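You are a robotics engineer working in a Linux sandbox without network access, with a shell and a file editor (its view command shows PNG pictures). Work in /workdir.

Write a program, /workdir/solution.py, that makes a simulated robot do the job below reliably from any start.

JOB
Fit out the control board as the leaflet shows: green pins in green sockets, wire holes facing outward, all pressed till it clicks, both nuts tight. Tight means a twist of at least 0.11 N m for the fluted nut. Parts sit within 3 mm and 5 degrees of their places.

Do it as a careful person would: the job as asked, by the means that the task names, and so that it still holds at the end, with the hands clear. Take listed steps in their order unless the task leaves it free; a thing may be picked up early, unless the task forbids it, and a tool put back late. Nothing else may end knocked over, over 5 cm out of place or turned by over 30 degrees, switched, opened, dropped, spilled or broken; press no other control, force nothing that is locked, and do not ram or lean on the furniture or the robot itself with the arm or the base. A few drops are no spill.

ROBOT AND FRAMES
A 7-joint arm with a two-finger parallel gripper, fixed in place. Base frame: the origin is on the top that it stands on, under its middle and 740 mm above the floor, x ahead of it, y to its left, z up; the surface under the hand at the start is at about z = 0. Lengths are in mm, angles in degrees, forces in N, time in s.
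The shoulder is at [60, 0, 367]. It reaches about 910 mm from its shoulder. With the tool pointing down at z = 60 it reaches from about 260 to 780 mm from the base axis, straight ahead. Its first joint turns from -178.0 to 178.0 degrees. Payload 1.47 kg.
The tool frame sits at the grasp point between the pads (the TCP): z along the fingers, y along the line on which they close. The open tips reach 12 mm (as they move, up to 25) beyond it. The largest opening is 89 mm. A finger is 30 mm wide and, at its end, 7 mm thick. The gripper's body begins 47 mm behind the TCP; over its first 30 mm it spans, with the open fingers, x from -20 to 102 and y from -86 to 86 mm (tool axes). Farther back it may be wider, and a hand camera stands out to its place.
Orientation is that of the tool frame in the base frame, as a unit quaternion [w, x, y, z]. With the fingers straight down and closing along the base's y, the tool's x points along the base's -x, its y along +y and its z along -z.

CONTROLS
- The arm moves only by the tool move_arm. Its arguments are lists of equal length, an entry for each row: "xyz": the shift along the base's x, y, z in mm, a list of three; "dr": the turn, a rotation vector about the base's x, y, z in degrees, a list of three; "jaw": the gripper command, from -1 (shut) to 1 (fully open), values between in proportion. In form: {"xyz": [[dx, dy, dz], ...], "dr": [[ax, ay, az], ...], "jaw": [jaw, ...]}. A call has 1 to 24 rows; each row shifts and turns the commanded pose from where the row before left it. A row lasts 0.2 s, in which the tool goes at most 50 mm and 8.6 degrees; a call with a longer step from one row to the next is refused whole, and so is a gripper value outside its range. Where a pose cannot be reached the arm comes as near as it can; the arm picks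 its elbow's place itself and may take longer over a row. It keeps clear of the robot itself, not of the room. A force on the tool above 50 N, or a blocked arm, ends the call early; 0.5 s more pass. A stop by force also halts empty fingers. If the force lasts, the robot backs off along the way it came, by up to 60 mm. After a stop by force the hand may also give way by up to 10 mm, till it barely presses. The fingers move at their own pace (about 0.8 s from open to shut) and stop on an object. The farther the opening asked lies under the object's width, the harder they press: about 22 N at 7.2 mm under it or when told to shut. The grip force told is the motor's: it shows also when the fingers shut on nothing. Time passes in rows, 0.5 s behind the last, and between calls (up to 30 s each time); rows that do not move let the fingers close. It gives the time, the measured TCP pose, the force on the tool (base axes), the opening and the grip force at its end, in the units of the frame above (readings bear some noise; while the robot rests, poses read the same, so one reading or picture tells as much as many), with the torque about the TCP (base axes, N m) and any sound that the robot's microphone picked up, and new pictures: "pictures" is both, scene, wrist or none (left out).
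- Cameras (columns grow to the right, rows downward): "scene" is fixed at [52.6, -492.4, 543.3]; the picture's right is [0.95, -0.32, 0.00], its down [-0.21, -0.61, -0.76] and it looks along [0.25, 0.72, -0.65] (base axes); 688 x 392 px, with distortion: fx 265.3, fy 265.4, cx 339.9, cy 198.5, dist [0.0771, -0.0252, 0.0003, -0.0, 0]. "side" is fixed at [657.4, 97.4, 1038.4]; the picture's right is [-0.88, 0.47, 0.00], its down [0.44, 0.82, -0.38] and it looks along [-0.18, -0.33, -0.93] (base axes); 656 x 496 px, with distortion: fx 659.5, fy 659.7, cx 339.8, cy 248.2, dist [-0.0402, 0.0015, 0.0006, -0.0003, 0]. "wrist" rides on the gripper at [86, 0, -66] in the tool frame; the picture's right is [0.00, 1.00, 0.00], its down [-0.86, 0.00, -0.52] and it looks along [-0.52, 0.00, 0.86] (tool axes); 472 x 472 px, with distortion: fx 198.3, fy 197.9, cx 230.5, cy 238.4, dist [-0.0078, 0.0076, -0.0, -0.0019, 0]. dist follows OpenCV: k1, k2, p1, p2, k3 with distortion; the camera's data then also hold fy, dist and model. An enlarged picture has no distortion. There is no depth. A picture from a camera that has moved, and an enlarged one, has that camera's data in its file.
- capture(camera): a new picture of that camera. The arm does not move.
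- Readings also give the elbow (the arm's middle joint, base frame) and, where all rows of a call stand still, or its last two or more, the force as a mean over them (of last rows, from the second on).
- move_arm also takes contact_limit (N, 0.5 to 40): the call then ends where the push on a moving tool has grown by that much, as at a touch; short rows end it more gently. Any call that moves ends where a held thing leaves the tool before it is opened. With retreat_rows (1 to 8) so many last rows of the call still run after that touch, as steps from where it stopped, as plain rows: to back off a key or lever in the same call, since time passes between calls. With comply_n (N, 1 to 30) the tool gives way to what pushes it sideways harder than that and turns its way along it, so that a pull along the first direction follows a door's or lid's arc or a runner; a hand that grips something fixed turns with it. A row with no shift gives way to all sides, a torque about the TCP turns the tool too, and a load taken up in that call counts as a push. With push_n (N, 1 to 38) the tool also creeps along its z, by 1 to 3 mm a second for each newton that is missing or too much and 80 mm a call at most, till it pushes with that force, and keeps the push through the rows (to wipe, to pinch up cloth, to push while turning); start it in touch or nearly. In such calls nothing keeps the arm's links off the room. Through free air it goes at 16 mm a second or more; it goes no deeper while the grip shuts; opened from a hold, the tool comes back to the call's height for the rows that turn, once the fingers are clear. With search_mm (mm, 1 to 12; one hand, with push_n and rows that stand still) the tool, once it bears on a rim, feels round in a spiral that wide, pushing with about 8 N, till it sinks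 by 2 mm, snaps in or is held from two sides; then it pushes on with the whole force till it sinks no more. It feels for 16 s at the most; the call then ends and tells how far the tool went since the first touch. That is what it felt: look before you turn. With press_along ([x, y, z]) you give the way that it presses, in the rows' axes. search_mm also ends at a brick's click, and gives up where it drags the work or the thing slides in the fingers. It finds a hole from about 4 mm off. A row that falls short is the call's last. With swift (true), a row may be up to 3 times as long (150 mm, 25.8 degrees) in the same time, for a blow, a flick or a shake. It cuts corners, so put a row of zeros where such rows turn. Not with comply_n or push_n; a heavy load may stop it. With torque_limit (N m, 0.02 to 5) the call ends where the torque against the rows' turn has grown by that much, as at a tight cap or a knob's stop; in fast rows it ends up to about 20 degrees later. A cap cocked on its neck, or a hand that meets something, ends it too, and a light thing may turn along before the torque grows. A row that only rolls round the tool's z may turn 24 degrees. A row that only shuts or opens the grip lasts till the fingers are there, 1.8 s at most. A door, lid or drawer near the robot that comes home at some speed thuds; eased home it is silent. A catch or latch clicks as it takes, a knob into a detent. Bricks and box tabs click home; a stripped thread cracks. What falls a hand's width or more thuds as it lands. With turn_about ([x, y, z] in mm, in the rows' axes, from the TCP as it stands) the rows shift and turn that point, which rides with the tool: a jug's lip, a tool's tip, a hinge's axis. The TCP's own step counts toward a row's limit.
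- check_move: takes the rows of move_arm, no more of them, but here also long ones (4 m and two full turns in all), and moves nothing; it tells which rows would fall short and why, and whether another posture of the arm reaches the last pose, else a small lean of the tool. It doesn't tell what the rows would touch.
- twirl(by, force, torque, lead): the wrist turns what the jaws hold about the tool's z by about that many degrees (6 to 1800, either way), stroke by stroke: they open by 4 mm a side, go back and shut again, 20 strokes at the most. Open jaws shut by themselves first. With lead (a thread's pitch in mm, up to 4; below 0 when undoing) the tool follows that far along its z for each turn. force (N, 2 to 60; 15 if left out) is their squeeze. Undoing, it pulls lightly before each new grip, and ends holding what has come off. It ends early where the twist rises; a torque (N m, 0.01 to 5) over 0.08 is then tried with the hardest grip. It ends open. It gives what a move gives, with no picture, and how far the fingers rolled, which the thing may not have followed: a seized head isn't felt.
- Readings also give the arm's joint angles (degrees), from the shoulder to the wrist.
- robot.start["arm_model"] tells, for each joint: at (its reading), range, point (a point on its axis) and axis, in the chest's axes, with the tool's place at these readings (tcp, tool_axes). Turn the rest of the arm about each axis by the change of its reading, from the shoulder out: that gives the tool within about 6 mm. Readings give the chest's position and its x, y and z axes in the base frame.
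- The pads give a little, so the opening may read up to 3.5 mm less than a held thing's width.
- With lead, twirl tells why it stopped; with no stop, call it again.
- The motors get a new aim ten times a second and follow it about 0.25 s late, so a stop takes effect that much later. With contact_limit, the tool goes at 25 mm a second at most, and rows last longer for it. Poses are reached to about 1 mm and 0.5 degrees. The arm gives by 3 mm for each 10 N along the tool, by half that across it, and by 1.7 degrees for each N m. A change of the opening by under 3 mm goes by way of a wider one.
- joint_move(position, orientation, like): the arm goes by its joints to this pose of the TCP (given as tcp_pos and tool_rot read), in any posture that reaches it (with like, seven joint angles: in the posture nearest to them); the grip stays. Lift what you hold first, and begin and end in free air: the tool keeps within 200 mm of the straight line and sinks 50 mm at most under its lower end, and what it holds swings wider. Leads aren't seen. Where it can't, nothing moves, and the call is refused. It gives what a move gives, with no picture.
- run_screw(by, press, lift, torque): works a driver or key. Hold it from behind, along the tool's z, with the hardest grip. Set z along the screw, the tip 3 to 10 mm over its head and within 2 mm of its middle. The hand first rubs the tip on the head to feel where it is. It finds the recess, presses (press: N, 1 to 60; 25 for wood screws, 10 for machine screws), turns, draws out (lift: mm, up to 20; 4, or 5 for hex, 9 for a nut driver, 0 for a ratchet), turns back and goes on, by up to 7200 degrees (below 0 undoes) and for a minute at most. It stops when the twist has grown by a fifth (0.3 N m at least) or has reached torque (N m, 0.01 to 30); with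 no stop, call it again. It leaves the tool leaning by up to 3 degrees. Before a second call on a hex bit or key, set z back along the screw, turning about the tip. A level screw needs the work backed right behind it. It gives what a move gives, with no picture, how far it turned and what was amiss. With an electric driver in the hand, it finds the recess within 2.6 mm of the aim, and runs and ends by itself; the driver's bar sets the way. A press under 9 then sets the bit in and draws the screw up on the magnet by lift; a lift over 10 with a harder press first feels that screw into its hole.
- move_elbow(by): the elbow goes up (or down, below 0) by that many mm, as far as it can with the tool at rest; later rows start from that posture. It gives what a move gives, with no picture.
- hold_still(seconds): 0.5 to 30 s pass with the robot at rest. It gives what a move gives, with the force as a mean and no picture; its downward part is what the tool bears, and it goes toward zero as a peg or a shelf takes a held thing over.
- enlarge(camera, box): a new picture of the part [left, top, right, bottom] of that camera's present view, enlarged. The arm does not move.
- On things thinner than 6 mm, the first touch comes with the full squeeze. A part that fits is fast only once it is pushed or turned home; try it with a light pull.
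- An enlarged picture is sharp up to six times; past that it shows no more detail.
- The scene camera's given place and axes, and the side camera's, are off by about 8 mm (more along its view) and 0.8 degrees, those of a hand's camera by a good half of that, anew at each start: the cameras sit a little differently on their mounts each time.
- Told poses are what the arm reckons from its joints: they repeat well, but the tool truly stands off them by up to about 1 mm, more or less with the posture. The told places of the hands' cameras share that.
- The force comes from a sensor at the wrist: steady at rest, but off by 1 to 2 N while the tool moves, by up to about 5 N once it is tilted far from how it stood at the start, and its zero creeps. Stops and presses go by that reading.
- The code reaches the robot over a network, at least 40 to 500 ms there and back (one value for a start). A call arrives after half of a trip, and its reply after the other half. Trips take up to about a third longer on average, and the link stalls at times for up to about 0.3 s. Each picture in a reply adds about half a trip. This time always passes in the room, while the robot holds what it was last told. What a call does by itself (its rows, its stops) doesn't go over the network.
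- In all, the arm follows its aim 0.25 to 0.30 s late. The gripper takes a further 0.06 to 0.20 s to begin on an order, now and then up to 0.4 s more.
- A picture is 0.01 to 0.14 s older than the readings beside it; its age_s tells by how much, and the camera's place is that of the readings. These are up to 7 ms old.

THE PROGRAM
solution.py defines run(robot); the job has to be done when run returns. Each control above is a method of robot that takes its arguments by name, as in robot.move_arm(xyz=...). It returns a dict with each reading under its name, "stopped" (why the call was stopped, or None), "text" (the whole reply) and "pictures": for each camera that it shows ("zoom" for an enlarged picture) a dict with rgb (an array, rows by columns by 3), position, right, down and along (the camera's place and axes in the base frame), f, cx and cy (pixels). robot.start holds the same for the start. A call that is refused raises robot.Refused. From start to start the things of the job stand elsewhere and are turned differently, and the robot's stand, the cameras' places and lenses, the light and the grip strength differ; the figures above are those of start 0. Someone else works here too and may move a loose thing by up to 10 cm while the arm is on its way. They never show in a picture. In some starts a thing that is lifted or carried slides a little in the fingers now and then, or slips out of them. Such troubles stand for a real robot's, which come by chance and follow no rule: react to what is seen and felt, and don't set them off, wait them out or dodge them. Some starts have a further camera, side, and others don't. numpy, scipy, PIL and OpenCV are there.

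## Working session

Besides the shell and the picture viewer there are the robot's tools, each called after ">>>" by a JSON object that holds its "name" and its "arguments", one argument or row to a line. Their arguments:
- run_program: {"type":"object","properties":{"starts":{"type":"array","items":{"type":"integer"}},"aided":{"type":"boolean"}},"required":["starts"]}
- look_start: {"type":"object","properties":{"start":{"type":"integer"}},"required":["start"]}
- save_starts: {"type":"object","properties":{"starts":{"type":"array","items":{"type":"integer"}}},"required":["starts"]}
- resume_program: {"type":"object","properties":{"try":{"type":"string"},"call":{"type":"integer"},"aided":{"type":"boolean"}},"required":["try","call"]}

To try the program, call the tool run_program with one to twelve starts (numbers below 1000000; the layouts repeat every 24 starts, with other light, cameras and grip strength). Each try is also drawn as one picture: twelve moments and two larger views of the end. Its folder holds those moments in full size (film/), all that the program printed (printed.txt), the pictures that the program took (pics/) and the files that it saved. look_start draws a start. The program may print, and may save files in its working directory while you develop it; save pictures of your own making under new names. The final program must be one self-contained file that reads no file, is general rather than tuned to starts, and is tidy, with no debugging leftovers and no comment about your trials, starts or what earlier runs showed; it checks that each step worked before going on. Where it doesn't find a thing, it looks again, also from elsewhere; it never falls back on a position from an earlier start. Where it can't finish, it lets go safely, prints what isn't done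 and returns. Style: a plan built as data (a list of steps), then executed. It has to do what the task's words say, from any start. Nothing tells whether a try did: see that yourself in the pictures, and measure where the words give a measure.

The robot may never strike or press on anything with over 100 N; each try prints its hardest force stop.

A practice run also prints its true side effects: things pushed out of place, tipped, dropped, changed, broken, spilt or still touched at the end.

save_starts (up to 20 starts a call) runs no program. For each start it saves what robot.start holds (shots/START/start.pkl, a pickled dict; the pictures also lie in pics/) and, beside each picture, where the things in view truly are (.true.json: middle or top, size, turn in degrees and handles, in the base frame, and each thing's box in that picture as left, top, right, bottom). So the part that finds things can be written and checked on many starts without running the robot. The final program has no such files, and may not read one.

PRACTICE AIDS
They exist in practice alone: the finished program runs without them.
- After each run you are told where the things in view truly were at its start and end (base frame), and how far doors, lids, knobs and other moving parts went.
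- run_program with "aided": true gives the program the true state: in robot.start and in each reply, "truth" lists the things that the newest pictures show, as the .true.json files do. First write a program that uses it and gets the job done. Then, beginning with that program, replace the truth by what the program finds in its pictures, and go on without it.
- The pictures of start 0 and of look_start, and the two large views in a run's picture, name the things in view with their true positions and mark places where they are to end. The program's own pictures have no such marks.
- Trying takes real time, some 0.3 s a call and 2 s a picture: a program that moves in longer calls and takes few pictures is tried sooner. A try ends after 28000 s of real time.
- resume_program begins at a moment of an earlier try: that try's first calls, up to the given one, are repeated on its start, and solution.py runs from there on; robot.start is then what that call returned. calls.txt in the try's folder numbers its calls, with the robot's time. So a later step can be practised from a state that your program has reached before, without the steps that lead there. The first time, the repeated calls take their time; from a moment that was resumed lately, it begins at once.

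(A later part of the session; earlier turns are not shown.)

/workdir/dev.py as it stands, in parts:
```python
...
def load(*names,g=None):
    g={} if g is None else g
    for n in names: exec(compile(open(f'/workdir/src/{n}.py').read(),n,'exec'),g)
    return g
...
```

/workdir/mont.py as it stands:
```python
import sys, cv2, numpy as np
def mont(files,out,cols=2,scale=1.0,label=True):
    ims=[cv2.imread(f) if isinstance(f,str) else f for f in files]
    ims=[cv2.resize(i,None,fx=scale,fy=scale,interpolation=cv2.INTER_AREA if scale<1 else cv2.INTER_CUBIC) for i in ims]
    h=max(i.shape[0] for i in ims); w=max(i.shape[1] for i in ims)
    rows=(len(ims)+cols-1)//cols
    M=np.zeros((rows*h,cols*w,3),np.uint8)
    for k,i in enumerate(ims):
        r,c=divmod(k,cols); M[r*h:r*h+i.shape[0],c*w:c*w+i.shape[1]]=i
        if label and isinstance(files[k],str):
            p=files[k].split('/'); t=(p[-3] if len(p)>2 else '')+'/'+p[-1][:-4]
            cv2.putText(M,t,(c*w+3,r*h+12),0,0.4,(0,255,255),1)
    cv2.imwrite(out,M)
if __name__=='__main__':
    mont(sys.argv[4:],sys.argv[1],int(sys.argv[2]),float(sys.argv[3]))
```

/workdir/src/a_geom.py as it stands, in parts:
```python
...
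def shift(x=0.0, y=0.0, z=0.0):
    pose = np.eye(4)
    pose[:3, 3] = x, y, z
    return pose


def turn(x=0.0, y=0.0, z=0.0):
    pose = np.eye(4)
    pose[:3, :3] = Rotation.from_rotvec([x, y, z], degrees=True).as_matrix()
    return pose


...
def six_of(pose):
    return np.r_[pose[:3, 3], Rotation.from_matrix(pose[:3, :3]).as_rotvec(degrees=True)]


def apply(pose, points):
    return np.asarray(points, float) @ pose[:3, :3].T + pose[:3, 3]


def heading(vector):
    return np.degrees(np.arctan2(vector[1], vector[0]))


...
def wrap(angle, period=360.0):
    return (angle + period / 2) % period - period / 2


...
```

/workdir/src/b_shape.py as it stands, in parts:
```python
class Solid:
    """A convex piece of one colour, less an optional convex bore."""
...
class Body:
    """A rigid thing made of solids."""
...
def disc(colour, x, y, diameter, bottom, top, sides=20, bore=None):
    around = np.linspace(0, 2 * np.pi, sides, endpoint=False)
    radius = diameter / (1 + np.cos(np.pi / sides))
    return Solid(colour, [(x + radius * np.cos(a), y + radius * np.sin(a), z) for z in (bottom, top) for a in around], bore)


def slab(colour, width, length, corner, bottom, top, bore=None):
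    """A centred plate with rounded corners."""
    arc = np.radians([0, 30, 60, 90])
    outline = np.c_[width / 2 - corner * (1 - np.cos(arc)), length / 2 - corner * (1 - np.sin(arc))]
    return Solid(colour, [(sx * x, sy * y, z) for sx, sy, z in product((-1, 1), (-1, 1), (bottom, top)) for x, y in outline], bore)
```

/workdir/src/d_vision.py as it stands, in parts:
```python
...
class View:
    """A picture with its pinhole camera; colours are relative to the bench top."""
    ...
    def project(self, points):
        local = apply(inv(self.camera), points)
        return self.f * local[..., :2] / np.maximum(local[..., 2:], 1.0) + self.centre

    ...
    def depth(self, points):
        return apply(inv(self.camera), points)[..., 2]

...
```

View /workdir/tmp/a.png

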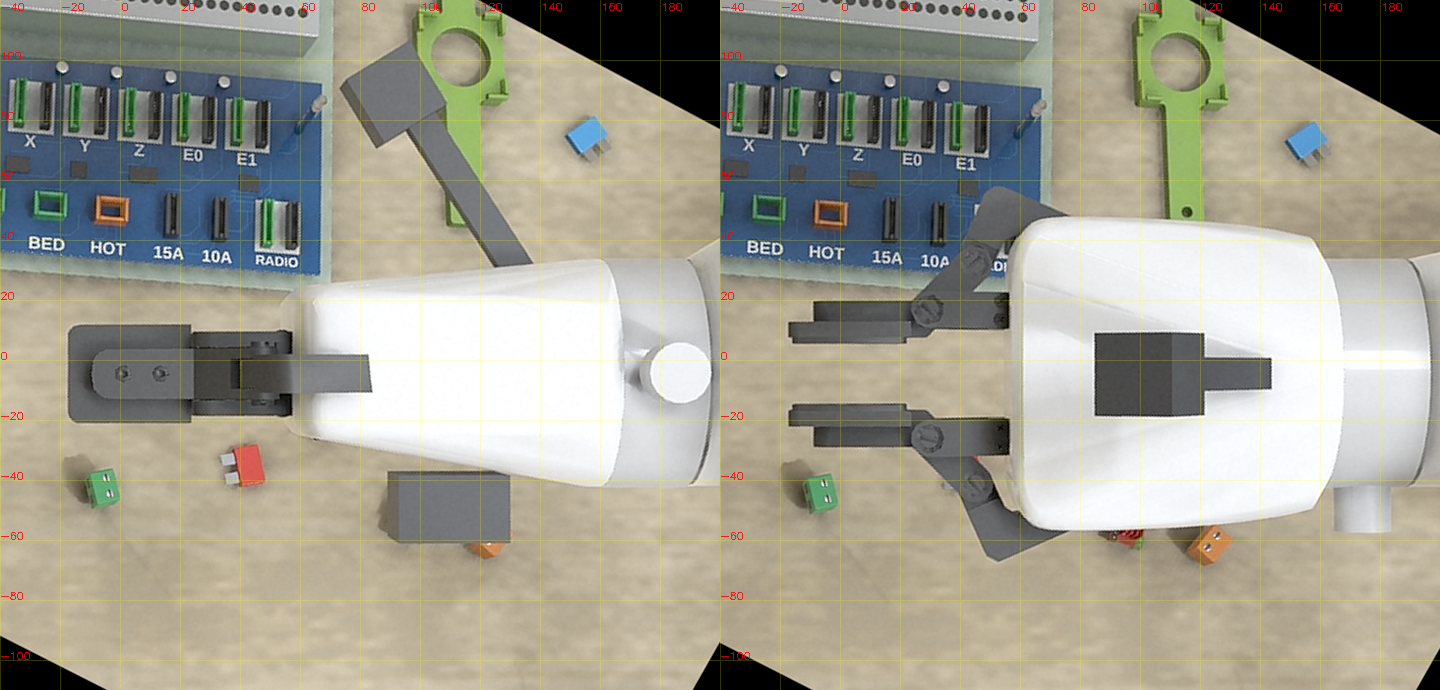

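```bash
cd /workdir; cat > src/b_colour.py <<'EOF'
COLOURS = dict(bench=(150,131,104),black=(35,35,37),green=(52,135,66),red=(150,28,22),purple=(60,35,105),orange=(190,90,35),blue=(30,100,185),pcb=(38,72,130),white=(185,180,175),metal=(140,138,140),yellow=(170,130,50),lime=(85,120,45),mint=(140,150,130))
COLOUR_NAMES = list(COLOURS)
COLOUR_MEANS = np.log(np.array(list(COLOURS.values())) / (150, 131, 104) + 0.05)


EOF
cat > src/c_models.py <<'EOF'
# ---------------------------------------------------------------- the kit
# Each part has its origin in the middle of its underside and the board's axes when fitted:
# x from the IN socket toward the radio, y toward the power supply.

PCB_TOP, SOCKET_TOP, POCKET_TOP, STUD_TOP = 15.6, 24.1, 24.6, 61.0
DRIVER_SOCKETS = [(x, -9) for x in (-54, -27, 0, 27, 54)]
TERMINAL_SOCKETS = [(x, -60) for x in (-74, -44, -14)]
FUSE_SOCKETS = [(x, -60) for x in (14, 38)]
RADIO_SOCKET = (70, -60)
STUDS = [(-80, -9), (80, -9)]
PIN_ROWS = (("green", -6.35), ("black", 6.35))


def board_body():
    solids = [slab("mint", 200, 180, 5, 0, 5.8), box("pcb", 0, -33, 183.6, 99.8, PCB_TOP - 1.6, PCB_TOP),
              box("mint", 0, 58.8, 169.2, 51.3, 5.8, 35.2), box("white", 0, 58.8, 169.2, 51.3, 35.2, 35.7)]
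    for x, y in DRIVER_SOCKETS + [RADIO_SOCKET]:
        solids.append(box("white", x, y, 22.6, 26.6, PCB_TOP, PCB_TOP + 0.02))
        solids += [box(colour, x + row, y, 4.95, 22.5, PCB_TOP, SOCKET_TOP) for colour, row in PIN_ROWS]
    for colour, (x, y) in zip(("green", "green", "orange"), TERMINAL_SOCKETS):
        solids.append(box(colour, x, y, 15.6, 11.6, PCB_TOP, POCKET_TOP, bore=box(colour, x, y, 11.3, 7.3, PCB_TOP, POCKET_TOP)))
    solids += [box("black", x, y, 6.6, 20.5, PCB_TOP, POCKET_TOP) for x, y in FUSE_SOCKETS]
    solids += [box("black", x, -39, width, 8, PCB_TOP, 16.9) for x, width in ((-60, 12), (-30, 8), (2, 14), (55, 10))]
    solids += [disc("white", x, 11, 5.9, 20.9, 21.4, 12) for x in (-40.5, -13.5, 13.5, 40.5)]
    solids += [disc("metal", x, y, 5, PCB_TOP, STUD_TOP, 8) for x, y in STUDS]
    solids += [disc("black", -23.05 + 6.63 * i, 45 + 10.4 * j, 4.7, 35.7, 35.72, 8) for i in range(16) for j in range(4)]
    return Body(solids)


def pin_headers():
    solids = []
    for colour, row in PIN_ROWS:
        solids += [box(colour, row, 0, 3.9, 20.2, 6.1, 8.6), box(colour, row, 0, 3.2, 20.4, 10.2, 10.26)]
        solids += [box("yellow", row, 2.54 * (k - 3.5), 0.8, 0.8, 0, 6.1) for k in range(8)]
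    return solids


def driver_body(colour):
    fins = [box(colour, 2.65 * k, 0, 0.95, 13.9, 12.3, 22) for k in (-1.5, -0.5, 0.5, 1.5)]
    return Body([box(colour, 0, 0, 16.7, 20.4, 8.6, 10.2), box(colour, 0, 0, 8.9, 13.9, 10.2, 12.3)] + fins + pin_headers())


def radio_body():
    aerial = [box("yellow", 0, y, 8, 0.75, 10.2, 10.25) for y in (6.3, 8.3, 10.3)]
    return Body([box("white", 0, 0, 16.6, 24.9, 8.6, 10.2), box("metal", 0, -3.3, 9, 15.1, 10.2, 13.4)] + aerial + pin_headers())


def terminal_body(colour):
    screws = [disc("metal", x, 1.5, 3.65, 23, 23.2, 12) for x in (-3.8, 3.8)]
    holes = [box("black", x, -5.95, 4.5, 0.2, 12, 18) for x in (-3.8, 3.8)]
    return Body([box(colour, 0, 0, 15.4, 11.9, 8, 23, bevel=0.6), box(colour, 0, 0, 10.4, 6.4, 0, 8)] + screws + holes)


def fuse_body(colour):
    return Body([box(colour, 0, 0, 5, 18.8, 6.7, 19, bevel=0.45)] + [box("metal", 0, y, 0.7, 5.3, 0, 6.7) for y in (-4.7, 4.7)])


def spacer_body():
    return Body([disc("yellow", 0, 0, 14, 0, 31.6, 24, bore=disc("yellow", 0, 0, 5.5, 0, 31.6, 16))])


def nut_body():
    flutes = [disc("black", 8.76 * np.cos(a), 8.76 * np.sin(a), 4, 0, 11, 10) for a in np.radians(np.arange(0, 360, 36))]
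    ring = disc("yellow", 0, 0, 8.5, 11, 11.05, 16, bore=disc("yellow", 0, 0, 5.1, 11, 11.05, 16))
    return Body([disc("black", 0, 0, 19, 0, 11), ring] + flutes)


def fan_body():
    return Body([slab("black", 40, 40, 3, 0, 10), disc("yellow", 0, 0, 18.5, 10, 10.1, 24)])


def bracket_body():
    solids = [slab("lime", 45.8, 45.8, 1, 0, 8, bore=disc("lime", 0, 0, 31.9, 0, 8, 24))]
    for side in (-1, 1):
        solids.append(box("lime", side * 54.5, 0, 69, 17.9, 0, 8, bore=disc("lime", side * 80, 0, 5.7, 0, 8, 12)))
        for other in (-1, 1):
            solids += [box("lime", side * 17.55, other * 21.55, 10.7, 2.7, 8, 13), box("lime", side * 21.55, other * 17.55, 2.7, 10.7, 8, 13)]
    return Body(solids)


# ---------------------------------------------------------------- the hand

FULL_OPENING = 89.0
TOOL_DOWN = turn(y=180)


def tip_reach(opening):
    """How far the fingertips stand out beyond the TCP."""
    return np.sqrt(55.0 ** 2 - (opening / 2 - 9.4) ** 2) - 30.0


def fingers_body(opening):
    def plate(width, corner, inner, outer, short):
        arc = np.radians(np.linspace(0, 90, 5))
        end = tip_reach(opening) - short
        outline = [(width / 2 - corner * (1 - np.cos(a)), end - corner * (1 - np.sin(a))) for a in arc] + [(width / 2, end - 38)]
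        return [Solid("black", [(sx * x, side * (opening / 2 + y), z) for sx in (-1, 1) for y in (inner, outer) for x, z in outline])
                for side in (-1, 1)]

    return Body(plate(30, 3, 0, 2, 1.4) + plate(32, 4, 2, 6.95, 0) + plate(16.3, 7, 6.95, 13.7, 7.8))


EOF
cat > src/e_arm.py <<'EOF'
# ---------------------------------------------------------------- the arm

def pose_of_reading(reading):
    w, x, y, z = reading["tool_rot"]
    pose = shift(*reading["tcp_pos"])
    pose[:3, :3] = Rotation.from_quat([x, y, z, w]).as_matrix()
    return pose


def pose_of_camera(picture):
    pose = shift(*picture["position"])
    pose[:3, :3] = Rotation.from_matrix(np.c_[picture["right"], picture["down"], picture["along"]]).as_matrix()
    return pose


def jaw_for(opening):
    return float(np.clip(2 * opening / FULL_OPENING - 1, -1, 1))


class Kinematics:
    """The arm's joints, after the model that the robot gives of itself."""

    def __init__(self, start):
        model, chest = start["arm_model"], np.array(start["chest position"])
        self.at, self.range = np.array(model["at"]), np.array(model["range"])
        self.points, self.axes = np.array(model["point"]) + chest, np.array(model["axis"])
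        self.tool = shift(*(model["tcp"] + chest))
        self.tool[:3, :3] = Rotation.from_matrix(np.transpose(model["tool_axes"])).as_matrix()
        self.foot = self.points[0] * [1, 1, 0]

    def forward(self, joints):
        """The tool's pose, and a point on each joint's axis and its direction."""
        turns = Rotation.from_rotvec(self.axes * (joints - self.at)[:, None], degrees=True).as_matrix()
        pose, points, axes = np.eye(4), [], []
        for rotation, point, axis in zip(turns, self.points, self.axes):
            points.append(apply(pose, point))
            axes.append(pose[:3, :3] @ axis)
            pose[:3, 3] += pose[:3, :3] @ (point - rotation @ point)
            pose[:3, :3] = pose[:3, :3] @ rotation
        return pose @ self.tool, np.array(points), np.array(axes)

    def refine(self, goal, joints, margin=6.0):
        """Joint angles near the given ones that put the tool at the goal, or None."""
        low, high = self.range[:, 0] + margin, self.range[:, 1] - margin
        low[3] = 14.0
        for _ in range(40):
            pose, points, axes = self.forward(joints)
            error = np.r_[goal[:3, 3] - pose[:3, 3], 4 * six_of(goal @ inv(pose))[3:]]
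            if norm(error) < 0.3:
                return joints
            slope = np.r_[np.radians(np.cross(axes, pose[:3, 3] - points)).T, 4 * axes.T]
            for _ in range(2):
                change = slope.T @ np.linalg.solve(slope @ slope.T + 0.02 * np.eye(6), error)
                slope = slope * ~((joints <= low) & (change < 0) | (joints >= high) & (change > 0))
            joints = np.clip(joints + change * min(1, 25 / max(np.abs(change).max(), 1e-9)), low, high)
        return None

    def solve(self, goal):
        """An elbow-up posture for the goal, or None."""
        wrist = apply(goal, [0, 0, -247]) - self.foot
        if norm(wrist - self.points[0] * UP) > 730:
            return None
        swing = heading(wrist)
        bend = np.interp(norm(wrist[:2]), [200, 500, 720], [160, 120, 50])
        for roll, pitch in ((0, 45), (0, -45), (80, 45), (-80, 45)):
            joints = np.array([swing, (150 - bend) * 0.6 + 10, 0, bend, roll, pitch, 0.0])
            local = inv(self.forward(joints)[0]) @ goal
            joints[6] = np.clip(heading(local[:2, 0] + [local[1, 1], -local[0, 1]]), -165, 165)
            joints = self.refine(goal, joints)
            if joints is not None and abs(joints[2]) < 70:
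                return joints
        return None


EOF
cat > collect.py <<'EOF'
from dev import *
globals().update(load('a_geom','b_colour','b_shape','c_models','d_vision','e_arm'))
def run(robot):
    kin=Kinematics(robot.start); st={'last':robot.start}; out=[]
    truth=robot.start['truth']
    def jm(T):
        j=kin.solve(T); q=Rotation.from_matrix(T[:3,:3]).as_quat()
        if j is None: print('no ik'); return False
        try: st['last']=robot.joint_move(position=T[:3,3].tolist(),orientation=[q[3],q[0],q[1],q[2]],like=j.tolist())
        except robot.Refused as e: print('refused',e); return False
        st['last']=robot.move_arm(xyz=[[0,0,0]],dr=[[0,0,0]],jaw=[st.get('jaw',1)]); return True
    def keep(p,tag): p.update(tag=tag,last={k:v for k,v in st['last'].items() if k not in('pictures','truth')}); out.append(p); return p
    def full(tag): return keep(robot.capture(camera='wrist')['pictures']['wrist'],tag)
    def zoom(box,tag): return keep(robot.enlarge(camera='wrist',box=[float(b) for b in box])['pictures']['zoom'],tag)
    def at(p,P,half,tag):
        v=View(p,pose_of_camera(p),np.ones(3)); u=v.project(np.array(P,float)); w=min(230,max(39.5,half*v.f/v.depth(np.array(P,float)))); u=np.clip(u,w,472-w)
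        return zoom([u[0]-w,u[1]-w,u[0]+w,u[1]+w],tag)
    B=[t for t in truth if t['name']=='control board'][0]; az0=heading(np.array(B['centre'])-kin.foot)
    done=set()
    for da in (-56,-28,0,28,56):
        for e in (-3.5,3.5):
            T=shift(*kin.foot)@turn(z=az0+da+e)@shift(350,0,330)@turn(z=180)@turn(y=30)@TOOL_DOWN
            jm(T); p=full(('stereo',da,e))
        zoom([118,0,354,236],('outer',da)); zoom([118,200,354,436],('inner',da))
        for k,t in enumerate(truth):
            if k not in done and t is not B and (wrap(heading(np.array(t['centre'])-kin.foot)-az0-da-3.5)<14 or da==56):
                done.add(k); at(p,t['centre'],max(t['size'])*0.6,('part',t))
    C=apply(shift(*B['centre'][:2])@turn(z=B['yaw']),[0,-15,16]); st['jaw']=0
    for yaw,pitch in ((60,0),(140,0),(220,0),(300,0),(180,30)):
        R=turn(z=az0+yaw)@turn(y=-pitch)@TOOL_DOWN; d=apply(R,[-0.25,0,0.97]); T=shift(*(C-d*215-apply(R,[86,0,-66])))@R
        if jm(T): p=at(out[-1] if 0 else full(('cal',yaw)),C,100,('board',yaw))
    T=shift(*kin.foot)@turn(z=az0+25)@shift(400,0,140)@turn(z=180)@TOOL_DOWN
    for jaw in (0,-0.5):
        st['jaw']=jaw; jm(T); p=full(('f',jaw)); at(p,apply(T,[8,0,10]),42 if jaw==0 else 30,('fingers',jaw))
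    pickle.dump((out,truth,{k:v for k,v in robot.start.items() if k!='pictures'}),open('data.pkl','wb'))
EOF
cat > solution.py <<'EOF'
import sys; sys.path.insert(0,'/workdir')
from collect import run
EOF
python3 - <<'EOF'
from collect import *
import time
st=pickle.load(open('shots/0/start.pkl','rb')); k=Kinematics(st); t=time.time()
for T in (shift(420,-180,260)@turn(z=180)@TOOL_DOWN,shift(187,-59,30)@turn(z=155)@TOOL_DOWN,shift(187,-59,30)@turn(z=65)@TOOL_DOWN,shift(830,-280,35)@turn(z=160)@turn(y=35)@TOOL_DOWN,shift(450,-280,35)@turn(z=-32)@TOOL_DOWN,shift(450,-280,35)@turn(z=60)@turn(y=60)@TOOL_DOWN,shift(350,0,330)@turn(z=180)@turn(y=30)@TOOL_DOWN): print(k.solve(T),time.time()-t)
EOF
```

```text
[-26.55  -7.74  -0.   137.17  -0.01  50.57 -26.54] 0.0015223026275634766
[-93.25  78.77  58.32 175.    59.32 -76.21 -72.64] 0.003858804702758789
[-93.29  78.76  58.31 175.    59.28 -76.18  17.32] 0.006257772445678711
[-19.96  84.84  -0.04  42.74  -0.01  17.41   0.05] 0.007417201995849609
[-28.5   35.52  -6.18 124.22  10.16  20.71 168.95] 0.008341073989868164
[  9.12  55.88 -25.15 107.41 -43.9   54.23 147.22] 0.009465694427490234
[  0.05 -67.19  -0.01 173.74  -0.04  43.45   0.08] 0.01078939437866211
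```

```bash
cd /workdir && ls && wc -l src/* && cat collect.py
```

```text
__pycache__
ba.py
collect.py
dev.py
lib.py
mont.py
ortho.py
pics
pm.py
runs
shots
solution.py
src
start0
tmp
   57 src/a_geom.py
    5 src/b_colour.py
   60 src/b_shape.py
  102 src/c_models.py
  134 src/d_vision.py
   74 src/e_arm.py
  432 total
from dev import *
globals().update(load('a_geom','b_colour','b_shape','c_models','d_vision','e_arm'))
def run(robot):
    kin=Kinematics(robot.start); st={'last':robot.start}; out=[]
    truth=robot.start['truth']
    def jm(T):
        j=kin.solve(T); q=Rotation.from_matrix(T[:3,:3]).as_quat()
        if j is None: print('no ik'); return False
        try: st['last']=robot.joint_move(position=T[:3,3].tolist(),orientation=[q[3],q[0],q[1],q[2]],like=j.tolist())
        except robot.Refused as e: print('refused',e); return False
        st['last']=robot.move_arm(xyz=[[0,0,0]],dr=[[0,0,0]],jaw=[st.get('jaw',1)]); return True
    def keep(p,tag): p.update(tag=tag,last={k:v for k,v in st['last'].items() if k not in('pictures','truth')}); out.append(p); return p
    def full(tag): return keep(robot.capture(camera='wrist')['pictures']['wrist'],tag)
    def zoom(box,tag): return keep(robot.enlarge(camera='wrist',box=[float(b) for b in box])['pictures']['zoom'],tag)
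    def at(p,P,half,tag):
        v=View(p,pose_of_camera(p),np.ones(3)); u=v.project(np.array(P,float)); w=min(230,max(39.5,half*v.f/v.depth(np.array(P,float)))); u=np.clip(u,w,472-w)
        return zoom([u[0]-w,u[1]-w,u[0]+w,u[1]+w],tag)
    B=[t for t in truth if t['name']=='control board'][0]; az0=heading(np.array(B['centre'])-kin.foot)
    done=set()
    for da in (-56,-28,0,28,56):
        for e in (-3.5,3.5):
            T=shift(*kin.foot)@turn(z=az0+da+e)@shift(350,0,330)@turn(z=180)@turn(y=30)@TOOL_DOWN
            jm(T); p=full(('stereo',da,e))
        zoom([118,0,354,236],('outer',da)); zoom([118,200,354,436],('inner',da))
        for k,t in enumerate(truth):
            if k not in done and t is not B and (wrap(heading(np.array(t['centre'])-kin.foot)-az0-da-3.5)<14 or da==56):
                done.add(k); at(p,t['centre'],max(t['size'])*0.6,('part',t))
    C=apply(shift(*B['centre'][:2])@turn(z=B['yaw']),[0,-15,16]); st['jaw']=0
    for yaw,pitch in ((60,0),(140,0),(220,0),(300,0),(180,30)):
        R=turn(z=az0+yaw)@turn(y=-pitch)@TOOL_DOWN; d=apply(R,[-0.25,0,0.97]); T=shift(*(C-d*215-apply(R,[86,0,-66])))@R
        if jm(T): p=at(out[-1] if 0 else full(('cal',yaw)),C,100,('board',yaw))
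    T=shift(*kin.foot)@turn(z=az0+25)@shift(400,0,140)@turn(z=180)@TOOL_DOWN
    for jaw in (0,-0.5):
        st['jaw']=jaw; jm(T); p=full(('f',jaw)); at(p,apply(T,[8,0,10]),42 if jaw==0 else 30,('fingers',jaw))
    pickle.dump((out,truth,{k:v for k,v in robot.start.items() if k!='pictures'}),open('data.pkl','wb'))
```

```bash
cd /workdir && cat src/a_geom.py src/b_colour.py src/b_shape.py src/c_models.py
```

```text
"""Fits out the control board as its leaflet shows, guided by the hand camera.

Lengths are in mm, angles in degrees. A pose is a 4 x 4 matrix in the base frame.
"""
from collections import namedtuple
from itertools import product

import cv2
import numpy as np
from numpy.linalg import inv, norm
from scipy.optimize import least_squares
from scipy.spatial import ConvexHull
from scipy.spatial.transform import Rotation

# ---------------------------------------------------------------- poses

UP = np.array([0.0, 0.0, 1.0])


def shift(x=0.0, y=0.0, z=0.0):
    pose = np.eye(4)
    pose[:3, 3] = x, y, z
    return pose


def turn(x=0.0, y=0.0, z=0.0):
    pose = np.eye(4)
    pose[:3, :3] = Rotation.from_rotvec([x, y, z], degrees=True).as_matrix()
    return pose


def motion(six):
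    return shift(*six[:3]) @ turn(*six[3:])


def six_of(pose):
    return np.r_[pose[:3, 3], Rotation.from_matrix(pose[:3, :3]).as_rotvec(degrees=True)]


def apply(pose, points):
    return np.asarray(points, float) @ pose[:3, :3].T + pose[:3, 3]


def heading(vector):
    return np.degrees(np.arctan2(vector[1], vector[0]))


def angle_between(a, b):
    return np.degrees(np.arccos(np.clip(a @ b / norm(a) / norm(b), -1, 1)))


def wrap(angle, period=360.0):
    return (angle + period / 2) % period - period / 2


# ---------------------------------------------------------------- shapes

COLOURS = dict(bench=(150,131,104),black=(35,35,37),green=(52,135,66),red=(150,28,22),purple=(60,35,105),orange=(190,90,35),blue=(30,100,185),pcb=(38,72,130),white=(185,180,175),metal=(140,138,140),yellow=(170,130,50),lime=(85,120,45),mint=(140,150,130))
COLOUR_NAMES = list(COLOURS)
COLOUR_MEANS = np.log(np.array(list(COLOURS.values())) / (150, 131, 104) + 0.05)


class Solid:
    """A convex piece of one colour, less an optional convex bore."""

    def __init__(self, colour, points, bore=None):
        self.colour, self.points, self.bore = COLOUR_NAMES.index(colour), np.array(points, float), bore
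        self.planes = np.unique(ConvexHull(self.points).equations.round(5) + 0.0, axis=0)
        on = (np.abs(self.points @ self.planes[:, :3].T + self.planes[:, 3]) < 2e-3).astype(int)
        self.edges = np.argwhere(np.triu(on @ on.T >= 2, 1))

    def span(self, origin, rays):
        """Depths at which the rays enter and leave, and the faces' normals there."""
        slope = rays @ self.planes[:, :3].T + 1e-12
        depth = -(self.planes[:, :3] @ origin + self.planes[:, 3]) / slope
        enter, leave = np.where(slope < 0, depth, -np.inf), np.where(slope > 0, depth, np.inf)
        return enter.max(1), leave.min(1), self.planes[enter.argmax(1), :3], self.planes[leave.argmin(1), :3]

    def hit(self, origin, rays):
        near, far, normal, _ = self.span(origin, rays)
        if self.bore:
            start, end, _, wall = self.bore.span(origin, rays)
            hollow = (start <= near + 0.05) & (near < end) & (start < end)
            near, normal = np.where(hollow, end + 0.02, near), np.where(hollow[:, None], -wall, normal)
        return np.where((near < far) & (near > 0), near, np.inf), normal


class Body:
    """A rigid thing made of solids."""

    def __init__(self, solids):
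        self.solids = solids
        pieces = solids + [s.bore for s in solids if s.bore]
        self.ends = np.concatenate([s.points[s.edges] for s in pieces])
        self.points = np.concatenate([s.points for s in solids])
        self.low, self.high = self.points.min(0), self.points.max(0)
        self.middle = (self.low + self.high) / 2
        self.radius = norm(self.points - self.middle, axis=1).max()
        self.centres = np.array([s.points.mean(0) for s in solids])
        self.radii = np.array([norm(s.points - c, axis=1).max() for s, c in zip(solids, self.centres)])


def box(colour, x, y, width, length, bottom, top, bevel=0.0, bore=None):
    half = np.array([width, length, top - bottom]) / 2
    insets = bevel * (1 - np.eye(3)) if bevel else np.zeros((1, 3))
    corners = [sign * (half - inset) for sign in product((-1, 1), repeat=3) for inset in insets]
    return Solid(colour, np.array(corners) + [x, y, (bottom + top) / 2], bore)


def disc(colour, x, y, diameter, bottom, top, sides=20, bore=None):
    around = np.linspace(0, 2 * np.pi, sides, endpoint=False)
    radius = diameter / (1 + np.cos(np.pi / sides))
    return Solid(colour, [(x + radius * np.cos(a), y + radius * np.sin(a), z) for z in (bottom, top) for a in around], bore)


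def slab(colour, width, length, corner, bottom, top, bore=None):
    """A centred plate with rounded corners."""
    arc = np.radians([0, 30, 60, 90])
    outline = np.c_[width / 2 - corner * (1 - np.cos(arc)), length / 2 - corner * (1 - np.sin(arc))]
    return Solid(colour, [(sx * x, sy * y, z) for sx, sy, z in product((-1, 1), (-1, 1), (bottom, top)) for x, y in outline], bore)


# ---------------------------------------------------------------- the kit
# Each part has its origin in the middle of its underside and the board's axes when fitted:
# x from the IN socket toward the radio, y toward the power supply.

PCB_TOP, SOCKET_TOP, POCKET_TOP, STUD_TOP = 15.6, 24.1, 24.6, 61.0
DRIVER_SOCKETS = [(x, -9) for x in (-54, -27, 0, 27, 54)]
TERMINAL_SOCKETS = [(x, -60) for x in (-74, -44, -14)]
FUSE_SOCKETS = [(x, -60) for x in (14, 38)]
RADIO_SOCKET = (70, -60)
STUDS = [(-80, -9), (80, -9)]
PIN_ROWS = (("green", -6.35), ("black", 6.35))


def board_body():
    solids = [slab("mint", 200, 180, 5, 0, 5.8), box("pcb", 0, -33, 183.6, 99.8, PCB_TOP - 1.6, PCB_TOP),
              box("mint", 0, 58.8, 169.2, 51.3, 5.8, 35.2), box("white", 0, 58.8, 169.2, 51.3, 35.2, 35.7)]
    for x, y in DRIVER_SOCKETS + [RADIO_SOCKET]:
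        solids.append(box("white", x, y, 22.6, 26.6, PCB_TOP, PCB_TOP + 0.02))
        solids += [box(colour, x + row, y, 4.95, 22.5, PCB_TOP, SOCKET_TOP) for colour, row in PIN_ROWS]
    for colour, (x, y) in zip(("green", "green", "orange"), TERMINAL_SOCKETS):
        solids.append(box(colour, x, y, 15.6, 11.6, PCB_TOP, POCKET_TOP, bore=box(colour, x, y, 11.3, 7.3, PCB_TOP, POCKET_TOP)))
    solids += [box("black", x, y, 6.6, 20.5, PCB_TOP, POCKET_TOP) for x, y in FUSE_SOCKETS]
    solids += [box("black", x, -39, width, 8, PCB_TOP, 16.9) for x, width in ((-60, 12), (-30, 8), (2, 14), (55, 10))]
    solids += [disc("white", x, 11, 5.9, 20.9, 21.4, 12) for x in (-40.5, -13.5, 13.5, 40.5)]
    solids += [disc("metal", x, y, 5, PCB_TOP, STUD_TOP, 8) for x, y in STUDS]
    solids += [disc("black", -23.05 + 6.63 * i, 45 + 10.4 * j, 4.7, 35.7, 35.72, 8) for i in range(16) for j in range(4)]
    return Body(solids)


def pin_headers():
    solids = []
    for colour, row in PIN_ROWS:
        solids += [box(colour, row, 0, 3.9, 20.2, 6.1, 8.6), box(colour, row, 0, 3.2, 20.4, 10.2, 10.26)]
        solids += [box("yellow", row, 2.54 * (k - 3.5), 0.8, 0.8, 0, 6.1) for k in range(8)]
    return solids


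def driver_body(colour):
    fins = [box(colour, 2.65 * k, 0, 0.95, 13.9, 12.3, 22) for k in (-1.5, -0.5, 0.5, 1.5)]
    return Body([box(colour, 0, 0, 16.7, 20.4, 8.6, 10.2), box(colour, 0, 0, 8.9, 13.9, 10.2, 12.3)] + fins + pin_headers())


def radio_body():
    aerial = [box("yellow", 0, y, 8, 0.75, 10.2, 10.25) for y in (6.3, 8.3, 10.3)]
    return Body([box("white", 0, 0, 16.6, 24.9, 8.6, 10.2), box("metal", 0, -3.3, 9, 15.1, 10.2, 13.4)] + aerial + pin_headers())


def terminal_body(colour):
    screws = [disc("metal", x, 1.5, 3.65, 23, 23.2, 12) for x in (-3.8, 3.8)]
    holes = [box("black", x, -5.95, 4.5, 0.2, 12, 18) for x in (-3.8, 3.8)]
    return Body([box(colour, 0, 0, 15.4, 11.9, 8, 23, bevel=0.6), box(colour, 0, 0, 10.4, 6.4, 0, 8)] + screws + holes)


def fuse_body(colour):
    return Body([box(colour, 0, 0, 5, 18.8, 6.7, 19, bevel=0.45)] + [box("metal", 0, y, 0.7, 5.3, 0, 6.7) for y in (-4.7, 4.7)])


def spacer_body():
    return Body([disc("yellow", 0, 0, 14, 0, 31.6, 24, bore=disc("yellow", 0, 0, 5.5, 0, 31.6, 16))])


def nut_body():
    flutes = [disc("black", 8.76 * np.cos(a), 8.76 * np.sin(a), 4, 0, 11, 10) for a in np.radians(np.arange(0, 360, 36))]
    ring = disc("yellow", 0, 0, 8.5, 11, 11.05, 16, bore=disc("yellow", 0, 0, 5.1, 11, 11.05, 16))
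    return Body([disc("black", 0, 0, 19, 0, 11), ring] + flutes)


def fan_body():
    return Body([slab("black", 40, 40, 3, 0, 10), disc("yellow", 0, 0, 18.5, 10, 10.1, 24)])


def bracket_body():
    solids = [slab("lime", 45.8, 45.8, 1, 0, 8, bore=disc("lime", 0, 0, 31.9, 0, 8, 24))]
    for side in (-1, 1):
        solids.append(box("lime", side * 54.5, 0, 69, 17.9, 0, 8, bore=disc("lime", side * 80, 0, 5.7, 0, 8, 12)))
        for other in (-1, 1):
            solids += [box("lime", side * 17.55, other * 21.55, 10.7, 2.7, 8, 13), box("lime", side * 21.55, other * 17.55, 2.7, 10.7, 8, 13)]
    return Body(solids)


# ---------------------------------------------------------------- the hand

FULL_OPENING = 89.0
TOOL_DOWN = turn(y=180)


def tip_reach(opening):
    """How far the fingertips stand out beyond the TCP."""
    return np.sqrt(55.0 ** 2 - (opening / 2 - 9.4) ** 2) - 30.0


def fingers_body(opening):
    def plate(width, corner, inner, outer, short):
        arc = np.radians(np.linspace(0, 90, 5))
        end = tip_reach(opening) - short
        outline = [(width / 2 - corner * (1 - np.cos(a)), end - corner * (1 - np.sin(a))) for a in arc] + [(width / 2, end - 38)]
        return [Solid("black", [(sx * x, side * (opening / 2 + y), z) for sx in (-1, 1) for y in (inner, outer) for x, z in outline])
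                for side in (-1, 1)]

    return Body(plate(30, 3, 0, 2, 1.4) + plate(32, 4, 2, 6.95, 0) + plate(16.3, 7, 6.95, 13.7, 7.8))
```

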